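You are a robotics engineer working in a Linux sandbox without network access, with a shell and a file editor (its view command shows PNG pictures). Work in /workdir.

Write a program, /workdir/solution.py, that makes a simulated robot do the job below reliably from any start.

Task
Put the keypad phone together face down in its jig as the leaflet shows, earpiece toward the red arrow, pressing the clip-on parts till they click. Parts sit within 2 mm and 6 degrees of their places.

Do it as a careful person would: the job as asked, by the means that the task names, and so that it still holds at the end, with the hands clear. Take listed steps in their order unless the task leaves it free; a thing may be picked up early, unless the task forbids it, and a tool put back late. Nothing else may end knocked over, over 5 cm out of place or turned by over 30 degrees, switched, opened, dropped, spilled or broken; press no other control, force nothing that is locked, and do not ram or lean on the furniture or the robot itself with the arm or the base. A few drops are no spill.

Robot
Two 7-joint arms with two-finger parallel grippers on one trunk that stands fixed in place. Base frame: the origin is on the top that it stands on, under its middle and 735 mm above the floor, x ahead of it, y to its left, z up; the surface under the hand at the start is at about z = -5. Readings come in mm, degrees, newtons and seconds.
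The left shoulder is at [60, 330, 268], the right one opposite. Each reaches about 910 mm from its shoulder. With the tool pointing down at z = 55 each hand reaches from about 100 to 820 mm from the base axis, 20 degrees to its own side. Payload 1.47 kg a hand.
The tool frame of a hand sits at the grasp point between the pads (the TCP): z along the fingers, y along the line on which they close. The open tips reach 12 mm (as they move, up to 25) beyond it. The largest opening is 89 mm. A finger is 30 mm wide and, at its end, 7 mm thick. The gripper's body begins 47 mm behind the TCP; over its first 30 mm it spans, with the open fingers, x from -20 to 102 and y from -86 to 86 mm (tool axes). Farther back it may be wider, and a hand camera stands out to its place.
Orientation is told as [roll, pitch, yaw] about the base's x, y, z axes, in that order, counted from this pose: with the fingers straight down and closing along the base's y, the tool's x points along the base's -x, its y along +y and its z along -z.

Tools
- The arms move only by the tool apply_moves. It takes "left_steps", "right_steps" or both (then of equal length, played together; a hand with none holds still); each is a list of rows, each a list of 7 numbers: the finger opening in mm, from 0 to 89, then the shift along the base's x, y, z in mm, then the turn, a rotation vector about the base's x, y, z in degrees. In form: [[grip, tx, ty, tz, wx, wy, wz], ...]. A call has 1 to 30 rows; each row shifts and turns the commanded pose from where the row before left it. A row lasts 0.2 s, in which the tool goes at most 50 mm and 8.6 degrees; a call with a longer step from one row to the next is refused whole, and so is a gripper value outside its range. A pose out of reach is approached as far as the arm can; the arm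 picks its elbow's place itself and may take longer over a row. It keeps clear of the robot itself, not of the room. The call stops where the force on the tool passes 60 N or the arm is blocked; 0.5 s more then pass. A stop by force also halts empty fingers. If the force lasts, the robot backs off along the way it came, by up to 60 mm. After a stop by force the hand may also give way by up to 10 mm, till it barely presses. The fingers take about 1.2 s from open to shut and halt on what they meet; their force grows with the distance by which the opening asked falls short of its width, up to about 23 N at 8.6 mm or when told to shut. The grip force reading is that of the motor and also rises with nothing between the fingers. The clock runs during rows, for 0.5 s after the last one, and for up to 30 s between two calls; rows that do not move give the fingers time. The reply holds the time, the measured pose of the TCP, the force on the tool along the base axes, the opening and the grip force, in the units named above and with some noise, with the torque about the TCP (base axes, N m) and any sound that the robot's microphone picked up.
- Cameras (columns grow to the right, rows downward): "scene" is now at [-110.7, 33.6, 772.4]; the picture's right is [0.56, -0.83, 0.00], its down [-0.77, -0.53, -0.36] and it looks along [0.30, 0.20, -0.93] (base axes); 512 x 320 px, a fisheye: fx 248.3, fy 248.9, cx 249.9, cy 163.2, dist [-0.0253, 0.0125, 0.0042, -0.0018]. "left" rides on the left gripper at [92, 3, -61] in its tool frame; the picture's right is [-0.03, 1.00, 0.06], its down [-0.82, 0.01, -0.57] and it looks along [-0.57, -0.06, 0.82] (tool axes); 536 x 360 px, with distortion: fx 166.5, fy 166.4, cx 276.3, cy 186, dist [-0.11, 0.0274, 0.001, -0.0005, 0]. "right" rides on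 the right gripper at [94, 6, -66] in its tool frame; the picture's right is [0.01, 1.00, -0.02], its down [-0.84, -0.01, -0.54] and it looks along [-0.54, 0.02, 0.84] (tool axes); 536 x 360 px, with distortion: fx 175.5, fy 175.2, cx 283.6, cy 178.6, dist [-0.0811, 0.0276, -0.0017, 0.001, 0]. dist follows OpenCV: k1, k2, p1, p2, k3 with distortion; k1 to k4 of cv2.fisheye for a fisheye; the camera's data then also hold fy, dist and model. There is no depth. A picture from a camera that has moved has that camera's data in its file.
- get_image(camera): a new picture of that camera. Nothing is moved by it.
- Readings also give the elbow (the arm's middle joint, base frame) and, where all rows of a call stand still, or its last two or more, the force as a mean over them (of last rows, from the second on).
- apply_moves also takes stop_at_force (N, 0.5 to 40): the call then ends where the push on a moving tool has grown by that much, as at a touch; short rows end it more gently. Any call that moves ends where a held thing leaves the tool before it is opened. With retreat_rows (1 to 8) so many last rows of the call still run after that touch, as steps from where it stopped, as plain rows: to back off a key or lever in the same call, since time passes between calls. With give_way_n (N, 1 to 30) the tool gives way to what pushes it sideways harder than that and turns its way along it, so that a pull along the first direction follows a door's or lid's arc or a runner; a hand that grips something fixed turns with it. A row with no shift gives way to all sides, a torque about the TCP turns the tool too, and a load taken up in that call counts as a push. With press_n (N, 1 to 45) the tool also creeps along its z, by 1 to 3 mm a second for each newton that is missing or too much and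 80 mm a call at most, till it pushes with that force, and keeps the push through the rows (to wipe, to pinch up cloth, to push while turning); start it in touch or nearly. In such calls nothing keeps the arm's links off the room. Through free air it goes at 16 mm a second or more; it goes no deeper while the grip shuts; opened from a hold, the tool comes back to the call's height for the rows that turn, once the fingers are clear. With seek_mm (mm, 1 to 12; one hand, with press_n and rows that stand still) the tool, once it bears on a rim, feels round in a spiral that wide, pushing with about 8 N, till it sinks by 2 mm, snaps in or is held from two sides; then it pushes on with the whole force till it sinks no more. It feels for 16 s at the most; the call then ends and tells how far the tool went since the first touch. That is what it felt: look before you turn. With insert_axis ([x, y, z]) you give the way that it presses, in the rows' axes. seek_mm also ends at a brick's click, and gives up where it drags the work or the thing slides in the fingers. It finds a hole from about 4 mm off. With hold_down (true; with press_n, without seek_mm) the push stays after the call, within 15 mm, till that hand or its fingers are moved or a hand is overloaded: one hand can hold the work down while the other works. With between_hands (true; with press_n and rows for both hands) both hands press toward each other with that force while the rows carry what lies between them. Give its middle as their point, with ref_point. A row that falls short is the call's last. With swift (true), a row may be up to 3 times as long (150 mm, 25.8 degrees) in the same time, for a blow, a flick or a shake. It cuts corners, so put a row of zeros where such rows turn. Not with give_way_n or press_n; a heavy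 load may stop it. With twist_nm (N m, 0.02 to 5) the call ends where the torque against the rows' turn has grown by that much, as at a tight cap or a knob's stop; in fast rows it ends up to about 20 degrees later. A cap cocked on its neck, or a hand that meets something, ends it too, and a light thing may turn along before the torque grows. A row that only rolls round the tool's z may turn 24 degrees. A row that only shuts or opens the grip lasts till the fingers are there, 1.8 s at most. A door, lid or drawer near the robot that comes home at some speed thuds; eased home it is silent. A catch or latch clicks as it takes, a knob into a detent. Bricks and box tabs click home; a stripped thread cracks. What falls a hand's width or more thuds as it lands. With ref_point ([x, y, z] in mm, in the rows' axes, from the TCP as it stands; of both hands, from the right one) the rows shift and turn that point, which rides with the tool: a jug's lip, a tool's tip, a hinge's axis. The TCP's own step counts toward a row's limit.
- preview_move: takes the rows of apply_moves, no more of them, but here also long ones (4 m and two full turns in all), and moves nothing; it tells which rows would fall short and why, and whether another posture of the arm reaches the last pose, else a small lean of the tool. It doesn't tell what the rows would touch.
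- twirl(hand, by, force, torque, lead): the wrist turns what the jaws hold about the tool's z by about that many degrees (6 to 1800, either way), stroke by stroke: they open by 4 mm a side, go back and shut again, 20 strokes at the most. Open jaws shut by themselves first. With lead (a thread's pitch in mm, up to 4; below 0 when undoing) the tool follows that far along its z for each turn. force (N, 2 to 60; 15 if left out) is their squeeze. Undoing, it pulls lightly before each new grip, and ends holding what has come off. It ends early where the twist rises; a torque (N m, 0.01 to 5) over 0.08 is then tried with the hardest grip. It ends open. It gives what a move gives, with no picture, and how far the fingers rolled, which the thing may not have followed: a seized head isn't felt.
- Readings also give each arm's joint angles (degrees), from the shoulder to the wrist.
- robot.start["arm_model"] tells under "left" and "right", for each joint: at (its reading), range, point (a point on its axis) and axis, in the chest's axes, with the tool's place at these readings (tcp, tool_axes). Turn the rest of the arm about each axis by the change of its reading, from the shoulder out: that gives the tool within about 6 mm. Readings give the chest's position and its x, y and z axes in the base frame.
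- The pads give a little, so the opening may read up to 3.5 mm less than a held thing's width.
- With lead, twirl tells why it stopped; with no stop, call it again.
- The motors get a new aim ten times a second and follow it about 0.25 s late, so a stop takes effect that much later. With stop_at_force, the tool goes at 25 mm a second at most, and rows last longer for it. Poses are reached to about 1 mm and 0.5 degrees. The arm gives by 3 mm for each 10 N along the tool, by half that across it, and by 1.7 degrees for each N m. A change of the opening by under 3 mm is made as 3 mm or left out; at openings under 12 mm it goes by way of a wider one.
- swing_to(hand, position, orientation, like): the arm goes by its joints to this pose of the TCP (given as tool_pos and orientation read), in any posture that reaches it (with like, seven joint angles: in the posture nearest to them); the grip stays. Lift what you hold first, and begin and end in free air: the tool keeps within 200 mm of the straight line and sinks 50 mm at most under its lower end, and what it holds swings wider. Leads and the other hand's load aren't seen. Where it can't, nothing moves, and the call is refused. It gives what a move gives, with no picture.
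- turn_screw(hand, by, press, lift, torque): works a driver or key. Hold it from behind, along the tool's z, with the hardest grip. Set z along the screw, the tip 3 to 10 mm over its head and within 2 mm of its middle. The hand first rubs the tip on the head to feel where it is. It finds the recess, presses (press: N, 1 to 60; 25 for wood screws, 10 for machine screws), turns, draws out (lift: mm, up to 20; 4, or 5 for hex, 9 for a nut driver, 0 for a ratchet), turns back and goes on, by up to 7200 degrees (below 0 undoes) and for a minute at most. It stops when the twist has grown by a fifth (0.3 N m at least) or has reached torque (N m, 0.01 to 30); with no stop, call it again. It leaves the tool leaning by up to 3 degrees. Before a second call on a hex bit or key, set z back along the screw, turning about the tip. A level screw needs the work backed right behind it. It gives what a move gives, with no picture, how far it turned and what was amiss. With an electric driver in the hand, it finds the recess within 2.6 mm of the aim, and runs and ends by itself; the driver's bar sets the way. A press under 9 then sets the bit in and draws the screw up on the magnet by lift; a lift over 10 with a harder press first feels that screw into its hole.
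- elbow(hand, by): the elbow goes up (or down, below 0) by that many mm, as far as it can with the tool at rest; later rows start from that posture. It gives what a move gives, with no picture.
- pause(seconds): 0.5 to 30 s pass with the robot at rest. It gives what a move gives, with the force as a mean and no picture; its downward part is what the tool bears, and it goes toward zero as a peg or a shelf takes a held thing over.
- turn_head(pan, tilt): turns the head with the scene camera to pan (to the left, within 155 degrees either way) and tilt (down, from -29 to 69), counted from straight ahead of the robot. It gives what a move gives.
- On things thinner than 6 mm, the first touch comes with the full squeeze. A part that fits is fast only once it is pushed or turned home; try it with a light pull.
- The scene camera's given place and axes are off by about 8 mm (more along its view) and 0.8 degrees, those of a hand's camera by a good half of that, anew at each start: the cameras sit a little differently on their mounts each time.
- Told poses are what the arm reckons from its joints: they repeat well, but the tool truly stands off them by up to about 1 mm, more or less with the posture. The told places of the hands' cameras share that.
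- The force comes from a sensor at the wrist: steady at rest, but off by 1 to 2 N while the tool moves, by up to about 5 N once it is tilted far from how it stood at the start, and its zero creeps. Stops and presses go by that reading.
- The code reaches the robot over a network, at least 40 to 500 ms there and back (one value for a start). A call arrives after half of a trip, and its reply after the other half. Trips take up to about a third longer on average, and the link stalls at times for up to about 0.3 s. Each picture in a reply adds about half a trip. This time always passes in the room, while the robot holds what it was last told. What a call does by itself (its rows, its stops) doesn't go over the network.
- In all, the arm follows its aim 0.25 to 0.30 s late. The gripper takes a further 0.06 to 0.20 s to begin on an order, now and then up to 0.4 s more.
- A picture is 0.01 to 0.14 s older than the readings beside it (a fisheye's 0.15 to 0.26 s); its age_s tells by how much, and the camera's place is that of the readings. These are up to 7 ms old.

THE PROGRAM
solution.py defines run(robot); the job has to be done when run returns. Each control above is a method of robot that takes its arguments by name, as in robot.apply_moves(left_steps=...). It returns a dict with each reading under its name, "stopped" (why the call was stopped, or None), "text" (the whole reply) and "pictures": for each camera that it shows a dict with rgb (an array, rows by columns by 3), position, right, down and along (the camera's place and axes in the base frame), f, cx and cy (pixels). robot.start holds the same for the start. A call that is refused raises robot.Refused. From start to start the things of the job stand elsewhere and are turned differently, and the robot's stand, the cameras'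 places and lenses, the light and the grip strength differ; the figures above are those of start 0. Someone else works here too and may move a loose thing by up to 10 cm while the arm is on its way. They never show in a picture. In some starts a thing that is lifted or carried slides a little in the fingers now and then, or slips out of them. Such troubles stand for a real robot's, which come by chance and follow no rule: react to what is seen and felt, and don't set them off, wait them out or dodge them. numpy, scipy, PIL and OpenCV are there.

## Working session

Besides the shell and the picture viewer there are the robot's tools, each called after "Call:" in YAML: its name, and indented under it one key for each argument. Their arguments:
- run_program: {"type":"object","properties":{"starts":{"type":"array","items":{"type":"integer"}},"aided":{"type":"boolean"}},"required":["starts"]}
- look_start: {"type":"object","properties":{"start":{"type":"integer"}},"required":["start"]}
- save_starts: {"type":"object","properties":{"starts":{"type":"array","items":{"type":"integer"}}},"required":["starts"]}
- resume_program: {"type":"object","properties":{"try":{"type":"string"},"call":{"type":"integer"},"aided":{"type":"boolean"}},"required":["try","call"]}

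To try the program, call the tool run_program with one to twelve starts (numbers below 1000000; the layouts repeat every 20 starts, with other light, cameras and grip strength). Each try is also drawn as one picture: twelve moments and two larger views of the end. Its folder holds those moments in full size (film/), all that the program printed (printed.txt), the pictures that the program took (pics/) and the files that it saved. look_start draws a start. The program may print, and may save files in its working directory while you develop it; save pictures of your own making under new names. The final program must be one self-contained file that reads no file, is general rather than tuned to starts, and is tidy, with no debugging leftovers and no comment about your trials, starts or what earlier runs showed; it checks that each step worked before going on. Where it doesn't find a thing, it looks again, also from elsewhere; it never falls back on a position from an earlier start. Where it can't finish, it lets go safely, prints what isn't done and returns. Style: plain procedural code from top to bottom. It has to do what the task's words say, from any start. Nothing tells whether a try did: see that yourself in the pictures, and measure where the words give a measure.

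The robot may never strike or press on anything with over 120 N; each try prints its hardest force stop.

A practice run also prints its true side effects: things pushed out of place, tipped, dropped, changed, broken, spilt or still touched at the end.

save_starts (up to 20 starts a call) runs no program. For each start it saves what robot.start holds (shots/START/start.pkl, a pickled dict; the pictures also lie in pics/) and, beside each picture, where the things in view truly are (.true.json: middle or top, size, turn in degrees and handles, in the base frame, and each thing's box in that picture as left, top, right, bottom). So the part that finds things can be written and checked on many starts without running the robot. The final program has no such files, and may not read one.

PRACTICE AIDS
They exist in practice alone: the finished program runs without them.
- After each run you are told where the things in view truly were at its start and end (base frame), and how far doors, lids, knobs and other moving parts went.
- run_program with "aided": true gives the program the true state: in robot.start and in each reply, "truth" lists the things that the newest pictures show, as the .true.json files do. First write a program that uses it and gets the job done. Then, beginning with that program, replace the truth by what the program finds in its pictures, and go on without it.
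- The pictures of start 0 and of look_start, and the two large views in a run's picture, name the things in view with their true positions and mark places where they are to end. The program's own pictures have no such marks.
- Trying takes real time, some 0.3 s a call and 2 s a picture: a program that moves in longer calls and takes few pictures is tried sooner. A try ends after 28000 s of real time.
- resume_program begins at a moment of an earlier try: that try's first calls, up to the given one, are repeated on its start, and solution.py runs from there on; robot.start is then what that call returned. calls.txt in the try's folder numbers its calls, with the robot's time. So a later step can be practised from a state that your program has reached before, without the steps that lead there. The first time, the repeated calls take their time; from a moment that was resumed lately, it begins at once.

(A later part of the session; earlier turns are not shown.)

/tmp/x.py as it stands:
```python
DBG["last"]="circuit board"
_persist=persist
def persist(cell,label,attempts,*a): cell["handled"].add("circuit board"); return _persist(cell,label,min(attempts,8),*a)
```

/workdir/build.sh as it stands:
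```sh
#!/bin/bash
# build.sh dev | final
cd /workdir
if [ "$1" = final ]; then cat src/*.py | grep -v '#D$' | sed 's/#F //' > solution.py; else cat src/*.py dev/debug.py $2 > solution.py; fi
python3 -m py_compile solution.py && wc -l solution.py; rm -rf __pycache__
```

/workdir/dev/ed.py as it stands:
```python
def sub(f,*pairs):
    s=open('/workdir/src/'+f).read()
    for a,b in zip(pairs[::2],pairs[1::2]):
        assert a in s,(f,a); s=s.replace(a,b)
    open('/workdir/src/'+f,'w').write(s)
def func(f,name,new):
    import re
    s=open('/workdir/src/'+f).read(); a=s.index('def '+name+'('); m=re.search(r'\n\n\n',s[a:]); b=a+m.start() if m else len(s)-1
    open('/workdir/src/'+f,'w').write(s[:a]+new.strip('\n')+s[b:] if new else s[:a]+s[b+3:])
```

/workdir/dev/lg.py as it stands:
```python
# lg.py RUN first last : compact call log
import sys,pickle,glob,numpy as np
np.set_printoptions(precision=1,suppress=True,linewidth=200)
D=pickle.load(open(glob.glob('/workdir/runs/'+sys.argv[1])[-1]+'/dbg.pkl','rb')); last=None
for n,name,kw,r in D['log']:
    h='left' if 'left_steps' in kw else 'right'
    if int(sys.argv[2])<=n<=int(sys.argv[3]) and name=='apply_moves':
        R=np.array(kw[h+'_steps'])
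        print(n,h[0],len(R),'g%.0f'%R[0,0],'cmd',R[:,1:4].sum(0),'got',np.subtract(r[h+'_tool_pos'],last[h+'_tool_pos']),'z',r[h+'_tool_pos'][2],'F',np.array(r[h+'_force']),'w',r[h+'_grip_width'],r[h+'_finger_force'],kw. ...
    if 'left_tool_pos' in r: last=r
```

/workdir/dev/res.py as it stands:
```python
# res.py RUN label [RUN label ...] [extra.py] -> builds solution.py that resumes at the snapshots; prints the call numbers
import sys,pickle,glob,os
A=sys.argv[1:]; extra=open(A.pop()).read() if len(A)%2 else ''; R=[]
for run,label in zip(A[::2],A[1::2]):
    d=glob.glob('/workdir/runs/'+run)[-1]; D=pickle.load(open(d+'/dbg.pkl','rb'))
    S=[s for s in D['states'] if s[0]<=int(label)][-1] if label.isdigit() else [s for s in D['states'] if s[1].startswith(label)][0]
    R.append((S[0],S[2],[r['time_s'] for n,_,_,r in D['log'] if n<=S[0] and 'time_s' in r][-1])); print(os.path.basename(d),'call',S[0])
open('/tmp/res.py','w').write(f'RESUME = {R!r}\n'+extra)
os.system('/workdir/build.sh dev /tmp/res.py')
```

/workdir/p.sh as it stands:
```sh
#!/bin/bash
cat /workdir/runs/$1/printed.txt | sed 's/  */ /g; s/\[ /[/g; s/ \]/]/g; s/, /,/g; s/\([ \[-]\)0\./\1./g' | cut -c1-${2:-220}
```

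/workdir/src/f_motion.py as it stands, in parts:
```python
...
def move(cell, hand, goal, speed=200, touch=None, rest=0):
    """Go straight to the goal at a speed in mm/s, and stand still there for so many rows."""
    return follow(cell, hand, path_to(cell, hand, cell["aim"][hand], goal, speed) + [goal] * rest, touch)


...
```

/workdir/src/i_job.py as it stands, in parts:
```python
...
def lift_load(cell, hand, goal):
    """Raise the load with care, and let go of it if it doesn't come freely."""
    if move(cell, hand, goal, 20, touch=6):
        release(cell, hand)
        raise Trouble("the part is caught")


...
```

```bash
cd /workdir; python3 dev/lg.py 039_start50 834 839 40; python3 dev/res.py 030_start45 639 /tmp/x.py
```

```text
834 l 2 g55 cmd [ 0.  0. -3.] got [ 0.4  0.1 -2.5] z 40.2 F [-0.4 -0.5 -0.2] w 54.3 0.0 4 
835 l 1 g39 cmd [0. 0. 0.] got [ 0.  -0.1  0.1] z 40.3 F [-0.2 -0.4  0.4] w 49.9 23.3  
836 l 2 g39 cmd [0. 0. 0.] got [0. 0. 0.] z 40.3 F [-0.1 -0.6  0.1] w 49.9 22.9  
837 l 2 g39 cmd [0.  0.  6.7] got [-0.2 -0.1 -0.1] z 40.2 F [-0.2 -0.6  0.3] w 49.9 23.4 6 stopped in row 1 (left hand): the force 
838 l 1 g56 cmd [0. 0. 0.] got [ 0.1  0.2 -0.1] z 40.1 F [-0.4 -0.6 -0.2] w 56.1 0.2  
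839 l 3 g56 cmd [ 0.   0.  11.6] got [-0.1  0.2 12.3] z 52.4 F [-0.3 -0.6 -0.2] w 56.1 0.1  
1699 solution.py
030_start45 call 639
```

Call:
resume_program:
  try: "030_start45"
  call: 639
  aided: true

```text
start 45: the program ran to its end; ended at 1151 s after 111 calls; force stops 0; side effects: none; picture: runs/040_start45/film.png
truly, at the start (base frame, mm): front shell middle [266.0, 106.0, 21.0], turned -84.0 degrees; display middle [214.0, 209.0, 19.0], turned -94.0 degrees; keypad middle [289.0, 211.0, 19.0], turned -83.0 degrees; round menu key middle [212.0, 280.0, 19.0], turned -88.0 degrees; green call key middle [267.0, 282.0, 19.0], turned -88.0 degrees; red call key middle [322.0, 283.0, 19.0], turned -88.0 degrees; earpiece middle [351.0, 213.0, 18.0], turned 98.0 degrees; green circuit board middle [262.0, -109.0, 18.0], turned -101.0 degrees; camera middle [383.0, -95.0, 19.0], turned -88.0 degrees; ringer speaker middle [395.0, -162.0, 18.0], turned -49.0 degrees; rear frame middle [265.0, -194.0, 22.0], turned 92.0 degrees; small battery middle [401.0, -249.0, 19.0], turned -4.0 degrees; orange back cover middle [268.0, -281.0, 20.0], turned 92.0 degrees; keypad phone leaflet middle [570.0, 8.0, 129.0], turned -88.0 degrees; phone jig middle [300.0, 8.0, 17.0], turned -88.0 degrees; keypad phone parts board middle [305.0, 8.0, 11.0], turned -88.0 degrees
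truly, at the end (base frame, mm): front shell middle [300.0, 8.0, 29.0], turned -88.0 degrees; display middle [328.0, 9.0, 28.0], turned -88.0 degrees; keypad middle [267.0, 7.0, 28.0], turned -88.0 degrees; green circuit board middle [301.0, 8.0, 33.0], turned -88.0 degrees; camera middle [383.0, -95.0, 19.0], turned -88.0 degrees; ringer speaker middle [395.0, -162.0, 18.0], turned -49.0 degrees; rear frame middle [265.0, -193.0, 22.0], turned 92.0 degrees; small battery middle [401.0, -249.0, 19.0], turned -4.0 degrees; orange back cover middle [268.0, -281.0, 20.0], turned 92.0 degrees
                                                                                                                                                                                                                                                                                                                                                                                                                                                                                                                                                                                                                                                                                                                                                                                                                                                                                                                                                                                                                                                                                                                                                                                                                                                                                                                                                                                                                                                                                                                                                                                                                                                                                                                                                                                                                                                                         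                                                                                                                                                                                                                                                                                                                                                                                                                                                                                                                                                                                                                                                                                                  real 207 cpu 24 views 17
```

```bash
cd /workdir; ./p.sh "$(ls runs | tail -1)" 130 | grep -v -E "near|check" | head -30
```

```text
[639 v-1] == circuit board
[660 v3] locate circuit board left .87 [.7 -.3 .9 .6 14.5 14.] foot 6.83 
[666 v5] locate circuit board left .84 [.8 -.2 1.1 .7 14.5 14.] foot 7.04 
[666 v5] slide circuit board jut -13 [14. -6.]
[671 v5] slid [5.8 15.3 .2] [.6 -.1 1.8] 
[684 v9] locate circuit board left .86 [1.2 -.5 .6 -.2 .4 .] foot 8.44 
[684 v9] lay out circuit board left cost 16 width 50 depth 4 tilt 0
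[689 v9] blocked 2.8
[689 v9] lay out circuit board left cost 34 width 50 depth 4 tilt 0
[697 v9] grip left 50.0 [.3 -.4 .1] .0
[697 v9] set down circuit board [103. 33.] pitch 0 cost -9
[716 v13] locate circuit board left .89 [.7 .4 .4 .1 .5 .] foot 8.17 
[722 v13] grip left 50.0 [-.1 1.8 1.7] 4.0
[726 v14] sight jig .87 [-.1 .1 .2 -.] held [. -.4 .3 -.4 .1 .2] [.88 .89] [-. -.4 .6 .4 .4 .]
[728 v14] dab [. .] [-.1 -.7 -.5 -.] .0
[736 v16] locate circuit board left .86 [.2 .6 1.7 -.1 .4 .] foot 24.15 jig .85 [-.3 -.2 . .]
[736 v16] sits? [-.46 .37 -. -.01 -. .02]
[740 v16] pat [.2 -.5 -.]
Not put in: ringer speaker,camera,rear frame,battery,back cover
[741 v16] == parking
 real 207 cpu 24 views 17
```

```bash
cd /workdir; cat > /tmp/e.py <<'E'
exec(open('/workdir/dev/ed.py').read())
sub('i_job.py','''    if move(cell, hand, goal, 20, touch=6):
''','''    if move(cell, hand, goal, 20, touch=6) and move(cell, hand, goal, 8, touch=6):
''')
E
python3 /tmp/e.py; ./build.sh dev
```

```text
1695 solution.py
```

Call:
run_program:
  starts: [66,67,71,73,75,62]
  aided: true

```text
start 66: the program ran to its end; ended at 1111 s after 811 calls; force stops 0; side effects: none; picture: runs/041_start66/film.png
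truly, at the start (base frame, mm): front shell middle [264.0, 106.0, 12.0], turned 96.0 degrees; display middle [220.0, 196.0, 10.0], turned 20.0 degrees; keypad middle [299.0, 190.0, 10.0], turned -80.0 degrees; round menu key middle [218.0, 255.0, 10.0], turned -85.0 degrees; green call key middle [273.0, 259.0, 10.0], turned -85.0 degrees; red call key middle [328.0, 264.0, 10.0], turned -85.0 degrees; earpiece middle [365.0, 197.0, 9.0], turned -97.0 degrees; green circuit board middle [289.0, -128.0, 8.0], turned -81.0 degrees; camera middle [410.0, -110.0, 10.0], turned -85.0 degrees; ringer speaker middle [424.0, -175.0, 9.0], turned -74.0 degrees; rear frame middle [298.0, -215.0, 13.0], turned -99.0 degrees; small battery middle [437.0, -266.0, 10.0], turned 29.0 degrees; orange back cover middle [306.0, -303.0, 11.0], turned 95.0 degrees; keypad phone leaflet middle [599.0, -10.0, 116.0], turned -87.0 degrees; phone jig middle [321.0, -12.0, 8.0], turned -85.0 degrees; keypad phone parts board middle [326.0, -12.0, 2.0], turned -85.0 degrees
truly, at the end (base frame, mm): front shell middle [321.0, -13.0, 20.0], turned -85.0 degrees; green circuit board middle [322.0, -13.0, 24.0], turned -85.0 degrees; camera middle [367.0, -9.0, 28.0], turned -85.0 degrees; ringer speaker middle [280.0, -16.0, 27.0], turned -85.0 degrees; rear frame middle [321.0, -13.0, 26.0], turned -85.0 degrees; small battery middle [323.0, -13.0, 31.0], turned -85.0 degrees; orange back cover middle [321.0, -13.0, 32.0], turned -85.0 degrees
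                                                                                                                                                                                                                                                                                                                                                                                                                                                                                                                                                                                                                                                                                                                                                                                                                                                                                                                                                                                                                                                                                                                                                                                                                                                                                                                                                                                                                                                                                                                                                                                                                                                                                                                                                                                                                                                                                                                                                                                                                                                                                                                                                                                                                                                                                                                                                                                                                                                                                                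                                                                         real 1427 cpu 54 views 110

start 67: the program ran to its end; ended at 1145 s after 819 calls; force stops 0; side effects: none; picture: runs/041_start67/film.png
truly, at the start (base frame, mm): front shell middle [261.0, 136.0, 17.0], turned 86.0 degrees; display middle [215.0, 213.0, 15.0], turned -98.0 degrees; keypad middle [290.0, 211.0, 15.0], turned -87.0 degrees; round menu key middle [217.0, 284.0, 15.0], turned -92.0 degrees; green call key middle [272.0, 283.0, 15.0], turned -92.0 degrees; red call key middle [327.0, 281.0, 15.0], turned -92.0 degrees; earpiece middle [355.0, 211.0, 14.0], turned 99.0 degrees; green circuit board middle [248.0, -100.0, 13.0], turned 69.0 degrees; camera middle [362.0, -100.0, 14.0], turned 87.0 degrees; ringer speaker middle [370.0, -176.0, 14.0], turned -102.0 degrees; rear frame middle [252.0, -188.0, 18.0], turned 90.0 degrees; small battery middle [366.0, -258.0, 14.0], turned -34.0 degrees; orange back cover middle [248.0, -279.0, 16.0], turned 85.0 degrees; keypad phone leaflet middle [561.0, -2.0, 119.0], turned -92.0 degrees; phone jig middle [288.0, 7.0, 13.0], turned -92.0 degrees; keypad phone parts board middle [293.0, 7.0, 7.0], turned -92.0 degrees
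truly, at the end (base frame, mm): front shell middle [289.0, 7.0, 25.0], turned -92.0 degrees; rear frame middle [289.0, 7.0, 30.0], turned -92.0 degrees; orange back cover middle [289.0, 7.0, 36.0], turned -92.0 degrees
                                                                                                                                                                                                                                                                                                                                                                                                                                                                                                                                                                                                                                                                                                                                                                                                                                                                                                                                                                                                                                                                                                                                                                                                                                                                                                                                                                                                                                                                                                                                                                                                                                                                                                                                                                                                                                                                                                                                                                                                                                                                                                                                                                                                                                                                 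                                                                                                                                                                                                                                                                                                        real 1644 cpu 55 views 110

start 71: the program ran to its end; ended at 4133 s after 2392 calls; force stops 0; side effects: none; picture: runs/041_start71/film.png
truly, at the start (base frame, mm): front shell middle [308.0, 104.0, 14.0], turned 101.0 degrees; display middle [259.0, 186.0, 12.0], turned -75.0 degrees; keypad middle [322.0, 187.0, 12.0], turned -83.0 degrees; round menu key middle [245.0, 256.0, 12.0], turned -88.0 degrees; green call key middle [300.0, 258.0, 12.0], turned -88.0 degrees; red call key middle [355.0, 259.0, 12.0], turned -88.0 degrees; earpiece middle [385.0, 189.0, 11.0], turned 77.0 degrees; green circuit board middle [298.0, -129.0, 10.0], turned -92.0 degrees; camera middle [416.0, -122.0, 11.0], turned -113.0 degrees; ringer speaker middle [427.0, -191.0, 11.0], turned -83.0 degrees; rear frame middle [289.0, -216.0, 15.0], turned 91.0 degrees; small battery middle [427.0, -274.0, 11.0], turned -11.0 degrees; orange back cover middle [297.0, -308.0, 12.0], turned 96.0 degrees; keypad phone leaflet middle [606.0, -8.0, 115.0], turned -88.0 degrees; phone jig middle [333.0, -16.0, 10.0], turned -88.0 degrees; keypad phone parts board middle [338.0, -16.0, 4.0], turned -88.0 degrees
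truly, at the end (base frame, mm): front shell middle [333.0, -16.0, 22.0], turned -88.0 degrees; display middle [361.0, -15.0, 20.0], turned -88.0 degrees; keypad middle [299.0, -17.0, 20.0], turned -88.0 degrees; round menu key middle [329.0, -16.0, 20.0], turned -91.0 degrees; green call key middle [330.0, -33.0, 20.0], turned -89.0 degrees; red call key middle [329.0, 2.0, 20.0], turned -88.0 degrees; earpiece middle [388.0, -14.0, 21.0], turned -88.0 degrees; green circuit board middle [298.0, -128.0, 10.0], turned -88.0 degrees; camera middle [416.0, -122.0, 11.0], turned -113.0 degrees; ringer speaker middle [427.0, -191.0, 11.0], turned -83.0 degrees; rear frame middle [289.0, -216.0, 15.0], turned 91.0 degrees; small battery middle [427.0, -274.0, 11.0], turned -11.0 degrees; orange back cover middle [297.0, -308.0, 12.0], turned 96.0 degrees
                                                                                                                                                                                                                                                                                                                                                                                                                                                                                                                                                                                                                                                                                                                                                                                                                                                                                                                                                                                                                                                                                                                                                                                                                                                                                                                                                                                                                                                                                                                                                                                               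                                                                                                                                                                                                                                                                                                                                                                                                                                                                                                                                                                                                                                                                                                                                                                                                                                                                                                                                                                         real 3861 cpu 934 views 630

start 73: the program ran to its end; ended at 952 s after 662 calls; force stops 0; side effects: none; picture: runs/041_start73/film.png
truly, at the start (base frame, mm): front shell middle [298.0, 65.0, 12.0], turned -93.0 degrees; display middle [238.0, 163.0, 10.0], turned -92.0 degrees; keypad middle [313.0, 169.0, 10.0], turned -81.0 degrees; round menu key middle [233.0, 234.0, 10.0], turned -86.0 degrees; green call key middle [288.0, 238.0, 10.0], turned -86.0 degrees; red call key middle [343.0, 242.0, 10.0], turned -86.0 degrees; earpiece middle [378.0, 174.0, 9.0], turned -86.0 degrees; green circuit board middle [305.0, -148.0, 8.0], turned 86.0 degrees; camera middle [423.0, -137.0, 9.0], turned 108.0 degrees; ringer speaker middle [440.0, -201.0, 9.0], turned -49.0 degrees; rear frame middle [319.0, -232.0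, 13.0], turned 95.0 degrees; small battery middle [441.0, -287.0, 9.0], turned 33.0 degrees; orange back cover middle [323.0, -328.0, 11.0], turned -91.0 degrees; phone jig middle [333.0, -34.0, 8.0], turned -86.0 degrees; keypad phone parts board middle [338.0, -34.0, 2.0], turned -86.0 degrees; keypad phone leaflet middle [607.0, -34.0, 118.0], turned -88.0 degrees
truly, at the end (base frame, mm): front shell middle [334.0, -33.0, 20.0], turned -86.0 degrees; green circuit board middle [334.0, -33.0, 24.0], turned -86.0 degrees; ringer speaker middle [292.0, -36.0, 27.0], turned -86.0 degrees; rear frame middle [334.0, -33.0, 25.0], turned -86.0 degrees; small battery middle [336.0, -33.0, 30.0], turned -86.0 degrees; orange back cover middle [334.0, -33.0, 31.0], turned -86.0 degrees
                                                                                                                                                                                                                                                                                                                                                                                                                                                                                                                                                                                                                                                                                                                                                                                                                                                                                                                                                                                                                                                                                                                                                                                                                                                                                                                                                                                                                                                                                                                                                                                                                                                              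                                                                                                                                                                                                                                                                                                                                                                                                                                                                                                                                                                                                                                                                                                                                                                                                                                                                                                            real 1336 cpu 48 views 95

start 75: the program ran to its end; ended at 1118 s after 671 calls; force stops 0; side effects: none; picture: runs/041_start75/film.png
truly, at the start (base frame, mm): front shell middle [301.0, 85.0, 16.0], turned -67.0 degrees; display middle [242.0, 170.0, 14.0], turned -94.0 degrees; keypad middle [317.0, 173.0, 14.0], turned -83.0 degrees; round menu key middle [239.0, 241.0, 14.0], turned -88.0 degrees; green call key middle [294.0, 244.0, 14.0], turned -88.0 degrees; red call key middle [349.0, 246.0, 14.0], turned -88.0 degrees; earpiece middle [384.0, 171.0, 13.0], turned -73.0 degrees; green circuit board middle [297.0, -145.0, 12.0], turned -89.0 degrees; camera middle [414.0, -132.0, 14.0], turned -88.0 degrees; ringer speaker middle [430.0, -203.0, 13.0], turned 115.0 degrees; rear frame middle [298.0, -232.0, 17.0], turned 85.0 degrees; small battery middle [428.0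, -286.0, 14.0], turned -18.0 degrees; orange back cover middle [286.0, -318.0, 15.0], turned -89.0 degrees; keypad phone leaflet middle [603.0, -19.0, 117.0], turned -88.0 degrees; phone jig middle [330.0, -30.0, 12.0], turned -88.0 degrees; keypad phone parts board middle [335.0, -30.0, 6.0], turned -88.0 degrees
truly, at the end (base frame, mm): front shell middle [330.0, -30.0, 24.0], turned -88.0 degrees; camera middle [375.0, -28.0, 32.0], turned -87.0 degrees; rear frame middle [330.0, -30.0, 30.0], turned -87.0 degrees; orange back cover middle [330.0, -30.0, 36.0], turned -87.0 degrees
                                                                                                                                                                                                                                                                                                                                                                                                                                                                                                                                                                                                                                                                                                                                                                                                                                                                                                                                                                                                                                                                                                                                                                                                                                                                                                                                                                                                                                                                                                                                                                                                                                                                                                                                                                                                                                                                    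                                                                                                                                                                                                                                                                                                                                                                                                                                                                                                                                                                                                                                                                                                      real 1466 cpu 57 views 99

start 62: the program ran to its end; ended at 1272 s after 729 calls; force stops 0; side effects: none; picture: runs/041_start62/film.png
truly, at the start (base frame, mm): front shell middle [280.0, 120.0, 13.0], turned 98.0 degrees; display middle [234.0, 200.0, 12.0], turned 90.0 degrees; keypad middle [298.0, 221.0, 12.0], turned -79.0 degrees; round menu key middle [216.0, 284.0, 12.0], turned -84.0 degrees; green call key middle [271.0, 290.0, 12.0], turned -84.0 degrees; red call key middle [325.0, 296.0, 12.0], turned -84.0 degrees; earpiece middle [362.0, 226.0, 11.0], turned 114.0 degrees; green circuit board middle [296.0, -98.0, 10.0], turned -102.0 degrees; camera middle [414.0, -78.0, 11.0], turned 107.0 degrees; ringer speaker middle [434.0, -145.0, 11.0], turned -76.0 degrees; rear frame middle [318.0, -185.0, 14.0], turned 102.0 degrees; small battery middle [443.0, -234.0, 11.0], turned -167.0 degrees; orange back cover middle [317.0, -272.0, 12.0], turned 96.0 degrees; keypad phone leaflet middle [598.0, 69.0, 121.0], turned -84.0 degrees; phone jig middle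 [325.0, 19.0, 9.0], turned -84.0 degrees; keypad phone parts board middle [330.0, 20.0, 3.0], turned -84.0 degrees
truly, at the end (base frame, mm): front shell middle [326.0, 19.0, 21.0], turned -84.0 degrees; green circuit board middle [326.0, 19.0, 26.0], turned -84.0 degrees; camera middle [371.0, 24.0, 29.0], turned 97.0 degrees; ringer speaker middle [284.0, 14.0, 29.0], turned -84.0 degrees; rear frame middle [326.0, 19.0, 27.0], turned -84.0 degrees; orange back cover middle [326.0, 19.0, 33.0], turned -84.0 degrees
                                                                                                                                                                                                                                                                                                                                                                                                                                                                                                                                                                                                                                                                                                                                                                                                                                                                                                                                                                                                                                                                                                                                                                                                                                                                                                                                                                                                                                                                                                                                                                                                                                                                                                                                                                                                                                                                                                                                           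                                                                                                                                                                                                                                                                                                                                                                                                                                                                                                                                                                                                                              real 1780 cpu 62 views 110
```

```bash
cd /workdir; cat dev/sum.py; python3 dev/sum.py '041*' 200 45; grep -h straighten runs/041*/printed.txt | head
```

```text
# sum.py RUN [width] [from-part]: one line per part
import sys,re,glob
W=int(sys.argv[2]) if len(sys.argv)>2 else 260
for d in sorted(glob.glob('/workdir/runs/'+sys.argv[1])):
    out=[d.split('/')[-1]+' ']
    for l in open(d+'/printed.txt'):
        l=re.sub(r' +',' ',l.strip()); m=re.match(r'\[(\d+) v(-?\d+)\] ?(.*)',l); b=m.group(3) if m else l
        b=re.sub(r'(?<![\d])0\.','.',b.replace('[ ','[').replace(' ]',']')); A=re.findall(r'\[([^\]]*)\]',b)
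        if b.startswith('=='): out.append(f'{m.group(1)} v{m.group(2)} {b[3:9]}: ')
        elif b.startswith('locate'): q=re.search(r'(left|right) (\S+)',b); out[-1]+=q.group(1)[0].upper()+q.group(2)+' '
        elif b.startswith('grip'): out[-1]+='g '
        elif b.startswith('sight'): out[-1]+='s('+b.split()[2]+' '+A[2].split()[0]+(' SLID '+A[3] if 'SLID' in b else '')+') '
        elif b.startswith('dab'): out[-1]+='d'+A[1].split()[2]+' '
        elif b.startswith('pat'): out[-1]+='p'+A[0].split()[2]+' '
        elif b.startswith('press'): out[-1]+='F'+A[0].split()[2]+' '
        elif b.startswith('SOUND'): out[-1]+=b.split('heard: ')[-1].upper()+' '
        elif b.startswith('check'): out[-1]+='CHECKFAIL ' if 'failed' in b else 'c '
        elif b.startswith('survey'): out[-1]+='survey('+','.join(p.strip() for p in b[7:].split(',') if p.strip() and ('[' in p or float(re.search(r' (-?\d?\.\d+)',p).group(1))<.8 or b.count(',')<3))+') '
        elif b.startswith(('sits','near','per view','find_jig','calibrated','elbow')): pass
        elif 'left the tool' in b: out[-1]+='SLIP '
        elif b.endswith('DROP'): out[-1]+='DROP '
        elif b.startswith('lay out'): out[-1]+='lay('+' '.join(re.findall(r'-?[\d.]+',b))+') '
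        elif b.startswith('set down'): out[-1]+='setdown('+b.split('pitch ')[1]+') '
        elif b.startswith(('File','try:','assemble','mount_part','raise','Traceback','if resume')): pass
        else: out[-1]+='<'+b[:90]+'> '
    out=[re.sub(r'(?:d\S+ ){3,}',lambda m:'d*%d:%s '%(m.group(0).count('d'),m.group(0).split()[-1][1:]),o) for o in out]
    if len(sys.argv)>3: out=out[:1]+[o for o in out[1:] if len(o)>int(sys.argv[3]) or o is out[-1]]
    for o in out: print(o if len(o)<=W else o[:W-70]+' ... '+o[-70:])
041_start62 
0 v-1 parkin: <straighten left -46 -22 -> [-4. -1.] [-.3 .1 -.5]> 
10 v-1 lookin: <cal .78 [-1.2 1.1 -2.4 .4 .3 .]> <cal .78 [1.8 1.1 -2.4 .4 .3 .]> <cal .79 [-1.2 -1.9 -2.4 .4 .3 .]> <cal .74 [-4. ...  .]> <cal .71 [-4.2 3.6 4.7 .1 .4 .]> survey(round m .78,display .77) 
90 v21 front : c L.88 g s(.68 .9) d.2 L.99 p.6 
131 v28 red ca: L.93 g s(.70 .82) d.2 L.94 p-.3 
171 v33 green : c R.92 g s(.67 .88) d-. R.93 p-.4 
222 v40 round : R.88 g s(.71 .86) d.3 R.98 p.1 
257 v45 keypad: <straighten left 46 22 -> [1. .] [-.4 .1 -.2]> c L.89 g s(.90 .89) d2.9 d3.1 L.87 p. 
309 v52 displa: c R.69 R.72 g s(.87 .84) d.5 R.9 p.2 
362 v61 earpie: c L.91 lay(11 7 7.4 3) g setdown(10 cost 10) c R.91 g s(.67 .84) d.2 R.89 p.5 
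447 v72 circui: R.84 g s(.83 .86) d-.1 R.86 p-.3 
484 v77 ringer: CHECKFAIL c L.97 g s(.53 .82) d1.2 d1.3 L.97 p.9 SNAP F11.5 p-.4 
543 v87 camera: L.95 g s(.79 .78) SNAP d1. L.93 p.2 
574 v92 rear f: c R.83 g s(.70 .92) d1.9 R.95 p2.2 SNAP F35. p.8 
631 v99 batter: R.98 g s(.73 .8) d1.5 R.91 p1.8 SNAP F19.3 p.8 
676 v104 back c: R.79 g s(.66 .77) d2.3 R.9 p2.2 SNAP F27. p.9 <The phone is put together.> 
721 v109 parkin: <real 1780 cpu 62 views 110> 
041_start66 
0 v-1 parkin: <straighten right -45 -22 -> [-1. -.] [-.4 -.2 -.1]> 
90 v21 front : c L.86 g s(.89 .87) d.5 L.98 p.4 
133 v28 red ca: L.95 g s(.81 .82) d-.2 L.91 lay(14 13 3.4 10) g setdown(158 cost 17) c L.96 lay(11 12 12.1 3) g setdown(91 cost 28 ... left 46 -8 -> [22. -1.] [. .2 -.2]> c L.96 g s(.80 .88) d2. L.95 p-.6 
281 v44 green : L.95 g s(.77 .5) d2. d.1 L.92 p-.1 
320 v49 round : c R.96 g s(.81 .84) d-.1 R.97 p-.4 
370 v56 keypad: c L.94 g s(.94 .92) d2.9 d2.8 L.91 p.1 
423 v63 displa: c R.88 g s(.82 .86) d2.1 d.6 R.85 p.3 
483 v70 earpie: c L.93 g s(.74 .88) d.4 L.91 p-. 
541 v77 circui: L.86 g s(.87 .85) d-.2 L.88 p. 
574 v82 ringer: L.98 g s(.74 .66) d.7 L.96 p.6 SNAP F28.6 p-.6 
625 v87 camera: L.96 g s(.80 .83) d1.7 L.93 SNAP p1.2 
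665 v92 rear f: c R.81 g s(.85 .86) d1.2 R.84 p1.7 SNAP F15.7 p.4 
722 v99 batter: R.97 g s(.89 .8) d*4:1.3 R.83 p2. SNAP F7.6 p.7 
763 v104 back c: R.83 g s(.80 .81) d*3:1.5 R.9 p2.6 SNAP F10.7 p1.4 <The phone is put together.> 
803 v109 parkin: <real 1427 cpu 54 views 110> 
041_start67 
94 v21 front : c L.82 g s(.90 .87) d*12:3. L.98 g s(.83 .86) d.8 L.98 p.4 
176 v31 red ca: L.93 g s(.88 .83) d-.2 L.93 p-.5 
218 v36 green : c R.89 g s(.91 .91) d.4 R.89 p-. 
266 v43 round : R.96 g s(.89 .72) d.1 R.98 p-.3 
304 v48 keypad: <straighten left 47 27 -> [1. .] [-.7 -.2 -.4]> c L.93 g s(.97 .89) d2.3 L.85 p-.3 
353 v55 displa: <straighten right 45 23 -> [2. 1.] [.2 .3 .3]> c R.89 g s(.91 .84) d2.1 d.5 R.88 p-.2 
413 v62 earpie: c L.94 g s(.76 .88) d.1 L.89 p.4 
469 v69 circui: L.83 lay(10 50 4 0) g setdown(0 cost -9) c L.89 g s(.86 .85) d2.9 d.7 L.91 p.3 
535 v78 ringer: L.97 g s(.85 .73) d.8 L.89 p1.2 SNAP F28.6 p-.1 
587 v83 camera: L.92 g s(.87 .8) SLIP c L.89 p1.1 SNAP F17.5 p-.1 
640 v90 rear f: L.94 g s(.86 .87) d*4:1. L.87 p1.1 SNAP F17.1 p-.1 
684 v95 batter: c R.93 g s(.88 .77) d1.7 R.83 p1.3 SNAP F23.9 p-.1 
752 v102 back c: c L.84 g s(.79 .81) d1.6 L.89 p2.1 SNAP F11.4 p1. <The phone is put together.> 
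811 v109 parkin: <real 1644 cpu 55 views 110> 
041_start71 
10 v-1 lookin: <cal .79 [4.9 -3.6 2.5 -.2 .2 .]> <cal .74 [-4.1 -6.6 2.5 -.2 .2 .]> <cal .77 [-2.5 4.1 -5.9 -.4 .1 .]> <cal .68 [3.5 1.1 -5.9 -.4 .1 .]> survey() 
90 v21 front : c L.91 g SLIP c L.87 g s(.85 .8) d3.4 d.7 L.98 p.8 
191 v37 green : L.94 g s(.71 .54) d1.6 d1.2 L.87 p-.2 
226 v42 round : c R.88 g s(.66 .79) d-. R.98 p-.1 
273 v49 keypad: c L.9 g s(.90 .9) d3.3 L.87 p-. 
321 v56 displa: L.88 g s(.76 .86) d.4 L.85 p. 
356 v61 earpie: L.9 g s(.55 .89) d-.1 L.88 p.4 
394 v66 circui: L.86 g s(.86 .85) SLIP <The earpiece seems to have left its seat.> <The display seems to have left its seat.> <The ... eft its seat.> <The red call key seems to have left its seat.> c L.86 
437 v73 red ca: L.36 L.44 survey(red cal .59 [-77.7 261.8 -10.1 34.7 64.8 .]) <straighten right 46 13 -> [1. .] [.6 . .4]> c R.35  ... key is nowhere to be seen> c R.36 R.38 survey(red cal .80) c R.76 p.2 
737 v145 green : R.59 R.61 <push green call key right [. -45.] cost 229> c R.6 R.61 R.6 <push green call key right [. -45.] cost 2 ...  key, round menu key, keypad, display, earpiece, circuit board, ring> 
2385 v629 parkin: <real 3861 cpu 934 views 630> 
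041_start73 
86 v21 front : c L.85 g s(.89 .85) d3.8 d.3 L.98 p.4 
127 v28 red ca: L.92 g s(.80 .84) d-.1 L.92 p-. 
170 v33 green : L.91 g s(.82 .62) d.1 L.91 p.1 
203 v38 round : c R.9 g s(.89 .75) d.4 R.97 p-.2 
258 v45 keypad: R.95 g s(.97 .19) d3.1 R.92 p-.2 
291 v50 displa: R.9 g s(.92 .86) d.5 R.83 p-.2 
324 v55 earpie: c L.93 g s(.80 .7) d-.1 L.88 p.3 
376 v62 circui: L.87 g s(.93 .88) d.2 L.91 p.5 
416 v67 ringer: c R.9 g s(.85 .67) d.9 R.9 p1.3 SNAP F17.6 p.1 
480 v74 camera: R.94 g s(.92 .71) d1.1 R.92 p1.6 SNAP F30.6 p.1 
533 v79 rear f: R.79 g s(.83 .87) d1.5 R.95 SNAP p.5 
563 v84 batter: R.97 g s(.89 .8) d*7:1.2 R.8 p1.5 SNAP F20.1 p.4 
614 v89 back c: R.81 g s(.80 .81) d1.5 R.87 p1.8 SNAP F12.8 p.8 <The phone is put together.> 
657 v94 parkin: <real 1336 cpu 48 views 95> 
041_start75 
0 v-1 parkin: <straighten right -47 -22 -> [-3. -1.] [-.2 -.4 -.4]> 
90 v21 front : c L.8 g s(.93 .9) d*4:.5 L.98 p-. 
143 v28 red ca: L.9 g s(.93 .84) d.3 L.91 p-.3 
186 v33 green : L.94 g s(.90 .61) d.1 L.92 p-.4 
219 v38 round : c R.96 g s(.94 .78) d.4 R.97 p-.4 
266 v45 keypad: R.97 g s(.98 .92) d3.2 d3.3 R.91 p-.1 
303 v50 displa: R.91 g s(.90 .84) d.6 R.79 p-.1 
340 v55 earpie: c L.94 g s(.83 .68) d.2 L.88 p.1 
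392 v62 circui: L.83 g s(.93 .83) d-. L.85 p-. 
425 v67 ringer: L.97 g s(.86 .81) d1.5 L.91 p1.3 SNAP F21. p-. 
466 v72 camera: L.97 g s(.84 .77) d1.3 d1.3 L.92 p1.8 SNAP F8.7 p.6 
511 v77 rear f: c R.69 R.77 g s(.81 .85) d1.4 R.93 p1.4 SNAP F19.1 p-. 
570 v86 batter: R.96 g s(.87 .84) d1.5 R.84 p1.5 SNAP F6.9 p.5 
609 v91 back c: c L.84 g s(.80 .82) d*3:2. L.9 p1.7 SNAP F13.3 p.8 <The phone is put together.> 
665 v98 parkin: <real 1466 cpu 57 views 99> 
[3 v-1] straighten left -46 -22 -> [-4. -1.] [-0.3  0.1 -0.5] 
[266 v45] straighten left 46 22 -> [1. 0.] [-0.4  0.1 -0.2] 
[8 v-1] straighten right -45 -22 -> [-1. -0.] [-0.4 -0.2 -0.1] 
[237 v37] straighten left 46 -8 -> [22. -1.] [ 0.   0.2 -0.2] 
[316 v48] straighten left 47 27 -> [1. 0.] [-0.7 -0.2 -0.4] 
[365 v55] straighten right 45 23 -> [2. 1.] [0.2 0.3 0.3] 
[510 v89] straighten right 46 13 -> [1. 0.] [0.6 0.  0.4] 
[822 v173] straighten left 42 29 -> [2. 1.] [ 0.5  0.1 -0. ] 
[1393 v339] straighten left 43 30 -> [5. 3.] [-0.1 -0.3 -0.5] 
[2191 v573] straighten left 43 29 -> [1. 1.] [-0.1 -0.  -0. ] 
```

```bash
cd /workdir && wc -l src/*.py && cat src/h_find.py
```

```text
    9 src/a_head.py
  124 src/b_shapes.py
  107 src/c_geom.py
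   37 src/c_table.py
  191 src/d_fit.py
   93 src/e_search.py
  170 src/f_motion.py
  146 src/g_look.py
  252 src/h_find.py
  474 src/i_job.py
   48 src/z_run.py
 1651 total


# ---------------------------------------------------------------- finding the parts

def upright_turns(name):
    repeats = STEPS[name]["repeats"]
    return turns_about_z(repeats / np.ceil(repeats * np.linalg.norm(SIZES[name]) / 680), repeats)


def tumbled_turns(name):
    """The turns of a small part that lies on its back or on a side."""
    tips = [(180, 0, 0), (90, 0, 0), (0, 90, 0)] if SIZES[name].max() < 35 else []
    return [turn for tip in tips for turn in turns_about_z(18, 360, pose(turn=tip))]


def best_fit(views, name, guesses, leeway, around):
    """The best (agreement, pose) that the guessed poses lead to."""
    stages = (3, 2, 2, 1, 1, 1) if SIZES[name].max() > 50 else (2, 1, 1, 1, 1)
    frames = [right_way_round(views, name, fit(views, name, guess, leeway, around, stages), around)
              for guess in guesses]
    return best_of((agreement(views, name, frame, around), frame) for frame in frames)


def aim_of(cell, view):
    """The middle of what a view shows of the bench."""
    eye, along = view["pose"][:3, 3], view["pose"][:3, 2]
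    return eye + along * 0.7 * (cell["floor"] + PEDESTAL - eye[2]) / along[2]


def scan(cell, views, name):
    """The best (agreement, pose) of a part that stands on a pedestal anywhere in the views."""
    floors, found = [cell["floor"] + PEDESTAL], []
    rough = [(*pair, view) for view in views
             for pair in search([view], name, aim_of(cell, view), 150, floors, upright_turns(name), 2)]
    for _, frame, view in sorted(rough, key=lambda entry: -entry[0])[:5]:
        guesses = search([view], name, frame[:3, 3], SIZES[name][0] / 2, floors, upright_turns(name), 2)
        found.append(best_fit([view], name, [guess for _, guess in guesses], (4, 4, 2, 1, 1, 8), assembly(cell)))
        if found[-1][0] > PLAIN:
            break
    return best_of(found)


def survey(cell, views, names):
    """Note where the parts lie; look again from the other side for those that aren't clear."""
    found = {name: scan(cell, views, name) for name in names}
    unclear = [name for name in names if found[name][0] < SURE]
    if unclear:
        views = [view for hand in hands_in_turn(cell) for view in sweep(cell, hand, False)]
    for name in unclear:
        found[name] = best_of([found[name], *(hunt(cell, [view], name, aim_of(cell, view), 150) for view in views)])
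    for name, (score, frame) in found.items():
        if score > LIKELY:
            cell["places"][name] = frame
            cell["pedestals"].setdefault(name, pedestal_under(cell, name))
    say("survey", *[f"{n[:7]} {s:.2f}" + (f" {off(n, F)}" if F is not None and truth(n) and (np.abs(off(n, F)[:3]).max() > 4) else "") + "," for n, (s, F) in found.items()])  #D


def pedestal_under(cell, name):
    """Points on the top of the pedestal that a part stands on; the long ones run along the board."""
    size, frame = SIZES[name], cell["places"][name]
    frame = level_pose(frame[:3, 3], yaw_of(cell["bench"] if size[1] > 100 else frame))
    half = np.maximum(0.6 * size, size - 14) / 2 - 1
    spots = list(product(*(np.linspace(-reach, reach, int(reach) + 1) for reach in half[:2]), [0]))
    return at_height(placed(frame, spots)[:, :2], cell["floor"] + PEDESTAL + STEPS[name]["hollow"])


def hands_in_turn(cell):
    return sorted(SIDES, key=lambda hand: hand != cell["working"])


def strain(cell, hand, frame):
    """How ill a pose suits a hand: from 100 on, it is out of reach, or too close to the leaflet or the robot."""
    reach, twist = reach_of(hand, frame[:3, 3]), abs(twist_of(hand, frame))
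    rim = placed(frame, [(-115, 0, 0), (0, 90, 0), (0, -90, 0), (90, 0, 0)])
    ahead = placed(np.linalg.inv(cell["bench"]), rim[:3])[:, 1].max()
    cramped = min(np.linalg.norm(rim[:, :2] - post, axis=1).min() for post in [(0, 0), *SHOULDERS.values()])
    barred = any(hand == other and np.linalg.norm((frame - spot)[:2] * (30, 30, 30, 1)) < 30
                 for other, spot in cell["barred"])
    return (100 * (barred or not NEAREST < reach < FARTHEST) + 100 * (ahead > 195) + 100 * (cramped < 85 or frame[0, 3] < 178)
            + 3 * max(twist - 140, 0) + twist / 100 + max(reach - 560, 0) / 8 + reach / 50
            + max(140 - cramped, 0) / 5)


def close_views(cell, hand, over, length):
    """A steep view and then a slanting one of what lies under a pose of the hand."""
    over = level_pose((*over[:2, 3], max(cell["floor"] + 58, over[2, 3] + 22)), yaw_of(over))
    beyond = 70 - length / 4
    spots = [over @ pose(shift) for shift in [(beyond, 0, 0), (25, 45, 0), (25, -45, 0), (0, 50, 0), (0, -50, 0)]]
    cell["grip"][hand], views = 89, []
    for spot in (min(spots, key=lambda spot: strain(cell, hand, spot) // 100), over):
        hop(cell, hand, spot)
        views.append(take_view(cell, hand))
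    return views


def level_leeway(mm):
    return mm, mm, 0.001, 0.001, 0.001, mm


def track_jig(cell, views, leeway, nearby, needed=0.5):
    """Follow small shifts of the jig and of the large parts in it. Tells whether the views show it there.

    Its height is followed too, since the arm reckons heights a little differently in each posture.
    """
    stages, leeway = (3, 2, 1, 1, 1) if leeway > 1 else (1, 1, 1), (leeway, leeway, 0.3, 0.001, 0.001, leeway)
    score, jig = fit_jig(cell, views, cell["places"]["jig"], leeway, stages, nearby)
    DBG["jig"] = f"jig {score:.2f} {between(cell['places']['jig'], jig)[[0, 1, 2, 5]].round(1)}"  #D
    if score < needed:
        cell["checked"] = None
        return False
    cell["places"]["jig"] = jig
    cell["floor"] = cell["floors"][cell["working"]] = jig[2, 3]
    for name, frame in [pair for pair in assembly(cell, "jig") if pair[0] in HOSTS][-1:]:
        frame = fit(views, name, frame, level_leeway(0.05), assembly(cell, name) + nearby, (1, 1))
        cell["seated"][name] = np.linalg.solve(jig, frame)
    return True


def check_seats(cell, views):
    """Take the loose parts that no longer show in their seats off the list of those that are in."""
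    for name, frame in assembly(cell)[::-1]:
        if name in HOSTS or STEPS[name]["clips"]:
            break
        DBG["jig"] += f" {agreement(views, name, frame, assembly(cell, name)):.2f}"  #D
        if agreement(views, name, frame, assembly(cell, name)) < 0.45:
            print(f"The {name} seems to have left its seat.")
            cell["places"][name] = frame
            del cell["seated"][name]
    say("check", cell["working"], DBG["jig"])  #D


def check_jig(cell, hand, yaw):
    """Measure the jig with this hand's camera, and look for it if it isn't in its place any more."""
    use(cell, hand)
    for needed in (SURE, LIKELY, LIKELY):
        views = close_views(cell, hand, cell["places"]["jig"] @ level_pose((0, 0, 50), yaw), SIZES["jig"][1])
        if track_jig(cell, views, 3, [], needed):
            cell["checked"] = hand
            return check_seats(cell, views)
        say("check failed", hand, DBG["jig"])  #D
        found = find_jig(cell, hand)
        cell["places"]["jig"] = level_pose((*found[:2, 3], cell["floor"]), yaw_of(found))
    raise Trouble("the jig can't be measured")


def rests(cell, name, frame):
    """Whether a part can lie like this: neither sunk into other things nor floating over them."""
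    heights = height_map(cell, name, 2)
    solid = cv2.erode(heights, np.ones((9, 9)))
    solid[solid < cell["floor"] + 1] -= 8
    points = np.concatenate([EDGES[name], SURFACES[name] * (1, 1, 0)])
    return (clearance(solid, frame, points) > -3 - 2 * STEPS[name]["hollow"]
            and clearance(height_map(cell, name, 2, PEDESTAL, True), frame, points) < 3)


def judged(cell, views, name, guesses, leeway):
    """The best (agreement, pose) that a search's results lead to; a pose in which nothing can lie counts less."""
    score, frame = best_fit(views, name, [guess for _, guess in guesses], leeway, assembly(cell))
    return score * (1 if rests(cell, name, frame) else 0.7), frame


def hunt(cell, views, name, spot, radius):
    """The best (agreement, pose) of a part that lies anyhow about a spot."""
    heights, found = height_map(cell, name, 2), []
    leans = [pose(turn=np.multiply(axis, size)) for axis in [(1, 0, 0), (0, 1, 0)] for size in (-24, -11, 11, 24)]
    rough = [(*pair, ground) for turns, count in [(upright_turns(name), 3), (tumbled_turns(name), 2)]
             for ground in ("board", "case")
             for pair in search(views[:1], name, spot, radius, cell["floor"] + np.r_[12, 2, 22], turns, count, ground)]
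    for _, frame, ground in sorted(rough, key=lambda entry: -entry[0]):
        under = heights[map_cells(placed(frame, SURFACES[name]))]
        floors = np.arange(under.min() - 8, max(under.max(), cell["floor"] + PEDESTAL) + 3, 2)
        guesses = search(views, name, middle_of(name, frame), 12, floors, [frame, *(frame @ leans)], 2, ground, 0.25)
        found.append(judged(cell, views, name, guesses, (4, 4, 4, 9, 9, 9)))
        say("     ", ground, round(_, 2), round(found[-1][0], 2), off(name, found[-1][1]), round(found[-1][1][2, 2], 1)) if DBG.get("verbose") else 0  #D
        if found[-1][0] > PLAIN:
            break
    return best_of(found)


def measure(cell, views, name, last):
    """The best (agreement, pose) of a part, where it was last or lying anyhow about there."""
    spot, floor = middle_of(name, last), placed(last, EDGES[name])[:, 2].min()
    near = judged(cell, views, name, search(views, name, spot, 10, [floor], turns_about_z(3, 12, last), 1),
                  (4, 4, 4, 3, 3, 8))
    if near[0] > SURE and lies_flat(name, near[1]):
        return near
    say("  near", round(near[0], 2), off(name, near[1]))  #D
    return best_of([near, hunt(cell, views, name, spot, 60)])


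def lies_flat(name, frame):
    rise = np.linalg.norm(frame[2, :2] * SIZES[name][:2])
    return frame[2, 2] > 0.99 and rise < 1.7 + SIZES[name].max() / 150


def on_pedestal(cell, name):
    frame = cell["places"][name]
    return lies_flat(name, frame) and abs(frame[2, 3] - cell["floor"] - PEDESTAL) < 2


def inspect(cell, name):
    """Look at a part from close by, with the hand that suits it best. Tells the agreement of what is found."""
    for _ in range(4 * (name in cell["places"])):
        hand, jaws, last = choose_grasp(cell, name)
        use(cell, hand)
        if cell["checked"] != hand:
            check_jig(cell, hand, jaws)
        spot, views, frame = middle_of(name, last), [], last
        first, *rest = [level_pose(spot + (0, 0, 20), yaw_of(last) + jaws + turn) for turn in (0, 90, -90, 180)]
        second = min(rest, key=lambda over: strain(cell, hand, over) // 30)
        for over in sorted([first, second], key=lambda over: strain(cell, hand, over) // 100):
            views = close_views(cell, hand, over, SIZES[name].max()) + views
            DBG["jig"] = ""  #D
            if np.all(np.abs(placed(np.linalg.inv(cell["places"]["jig"]), spot)) < (50, 85, 60)):
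                track_jig(cell, views, 3, [(name, frame)])
            score, frame = measure(cell, views, name, frame)
            say("locate", name, hand, round(score, 2), off(name, frame), "foot", round(frame[2, 3] - cell["floor"], 2), "" if frame[2, 2] > 0.9 else round(frame[2, 2], 1), DBG["jig"]); DBG["views"][-1]["scene"] = assembly(cell) + [(name, frame)]; DBG["views"][-1]["last"] = last  #D
            near = np.linalg.norm((middle_of(name, frame) - spot)[:2]) < 20
            if score > SURE or (score > LIKELY and not near):
                break
        if score > LIKELY:
            cell["places"][name] = laid_flat(cell, views, name, frame) if lies_flat(name, frame) else frame
        if cell["checked"] == hand and (near or score < LIKELY):
            return score
    return 0


def locate(cell, name):
    """Find exactly how a part lies; if in doubt, look all over the bench for a better sighting first."""
    score = inspect(cell, name)
    # Any dark edge looks a little like a small part on its side.
    doubtful = score < LIKELY or (score < PLAIN and cell["places"][name][2, 2] < 0.8 and name not in cell["sought"])
    if doubtful:
        cell["sought"].add(name)
        earlier, place = score, cell["places"].get(name)
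        survey(cell, [view for hand in hands_in_turn(cell) for view in sweep(cell, hand, True)], [name])
        score = inspect(cell, name)
        if earlier > max(score, LIKELY):
            cell["places"][name] = place
            score = inspect(cell, name)
    if score < LIKELY:
        raise Missing(f"the {name} is nowhere to be seen")
    if name not in cell["handled"] and on_pedestal(cell, name):
        cell["pedestals"][name] = pedestal_under(cell, name)


def laid_flat(cell, views, name, frame):
    """The pose of a part that lies flat, on a known surface if it is near enough to one."""
    foot = frame[2, 3] - cell["floor"]
    known = min(0, PEDESTAL, PLATE, STEPS[name]["seat"][2, 3], key=lambda level: abs(level - foot))
    guess = level_pose((*frame[:2, 3], cell["floor"] + (known if abs(known - foot) < 0.9 else foot)), yaw_of(frame))
    return fit(views, name, guess, level_leeway(2), assembly(cell), (1, 1, 1))
```

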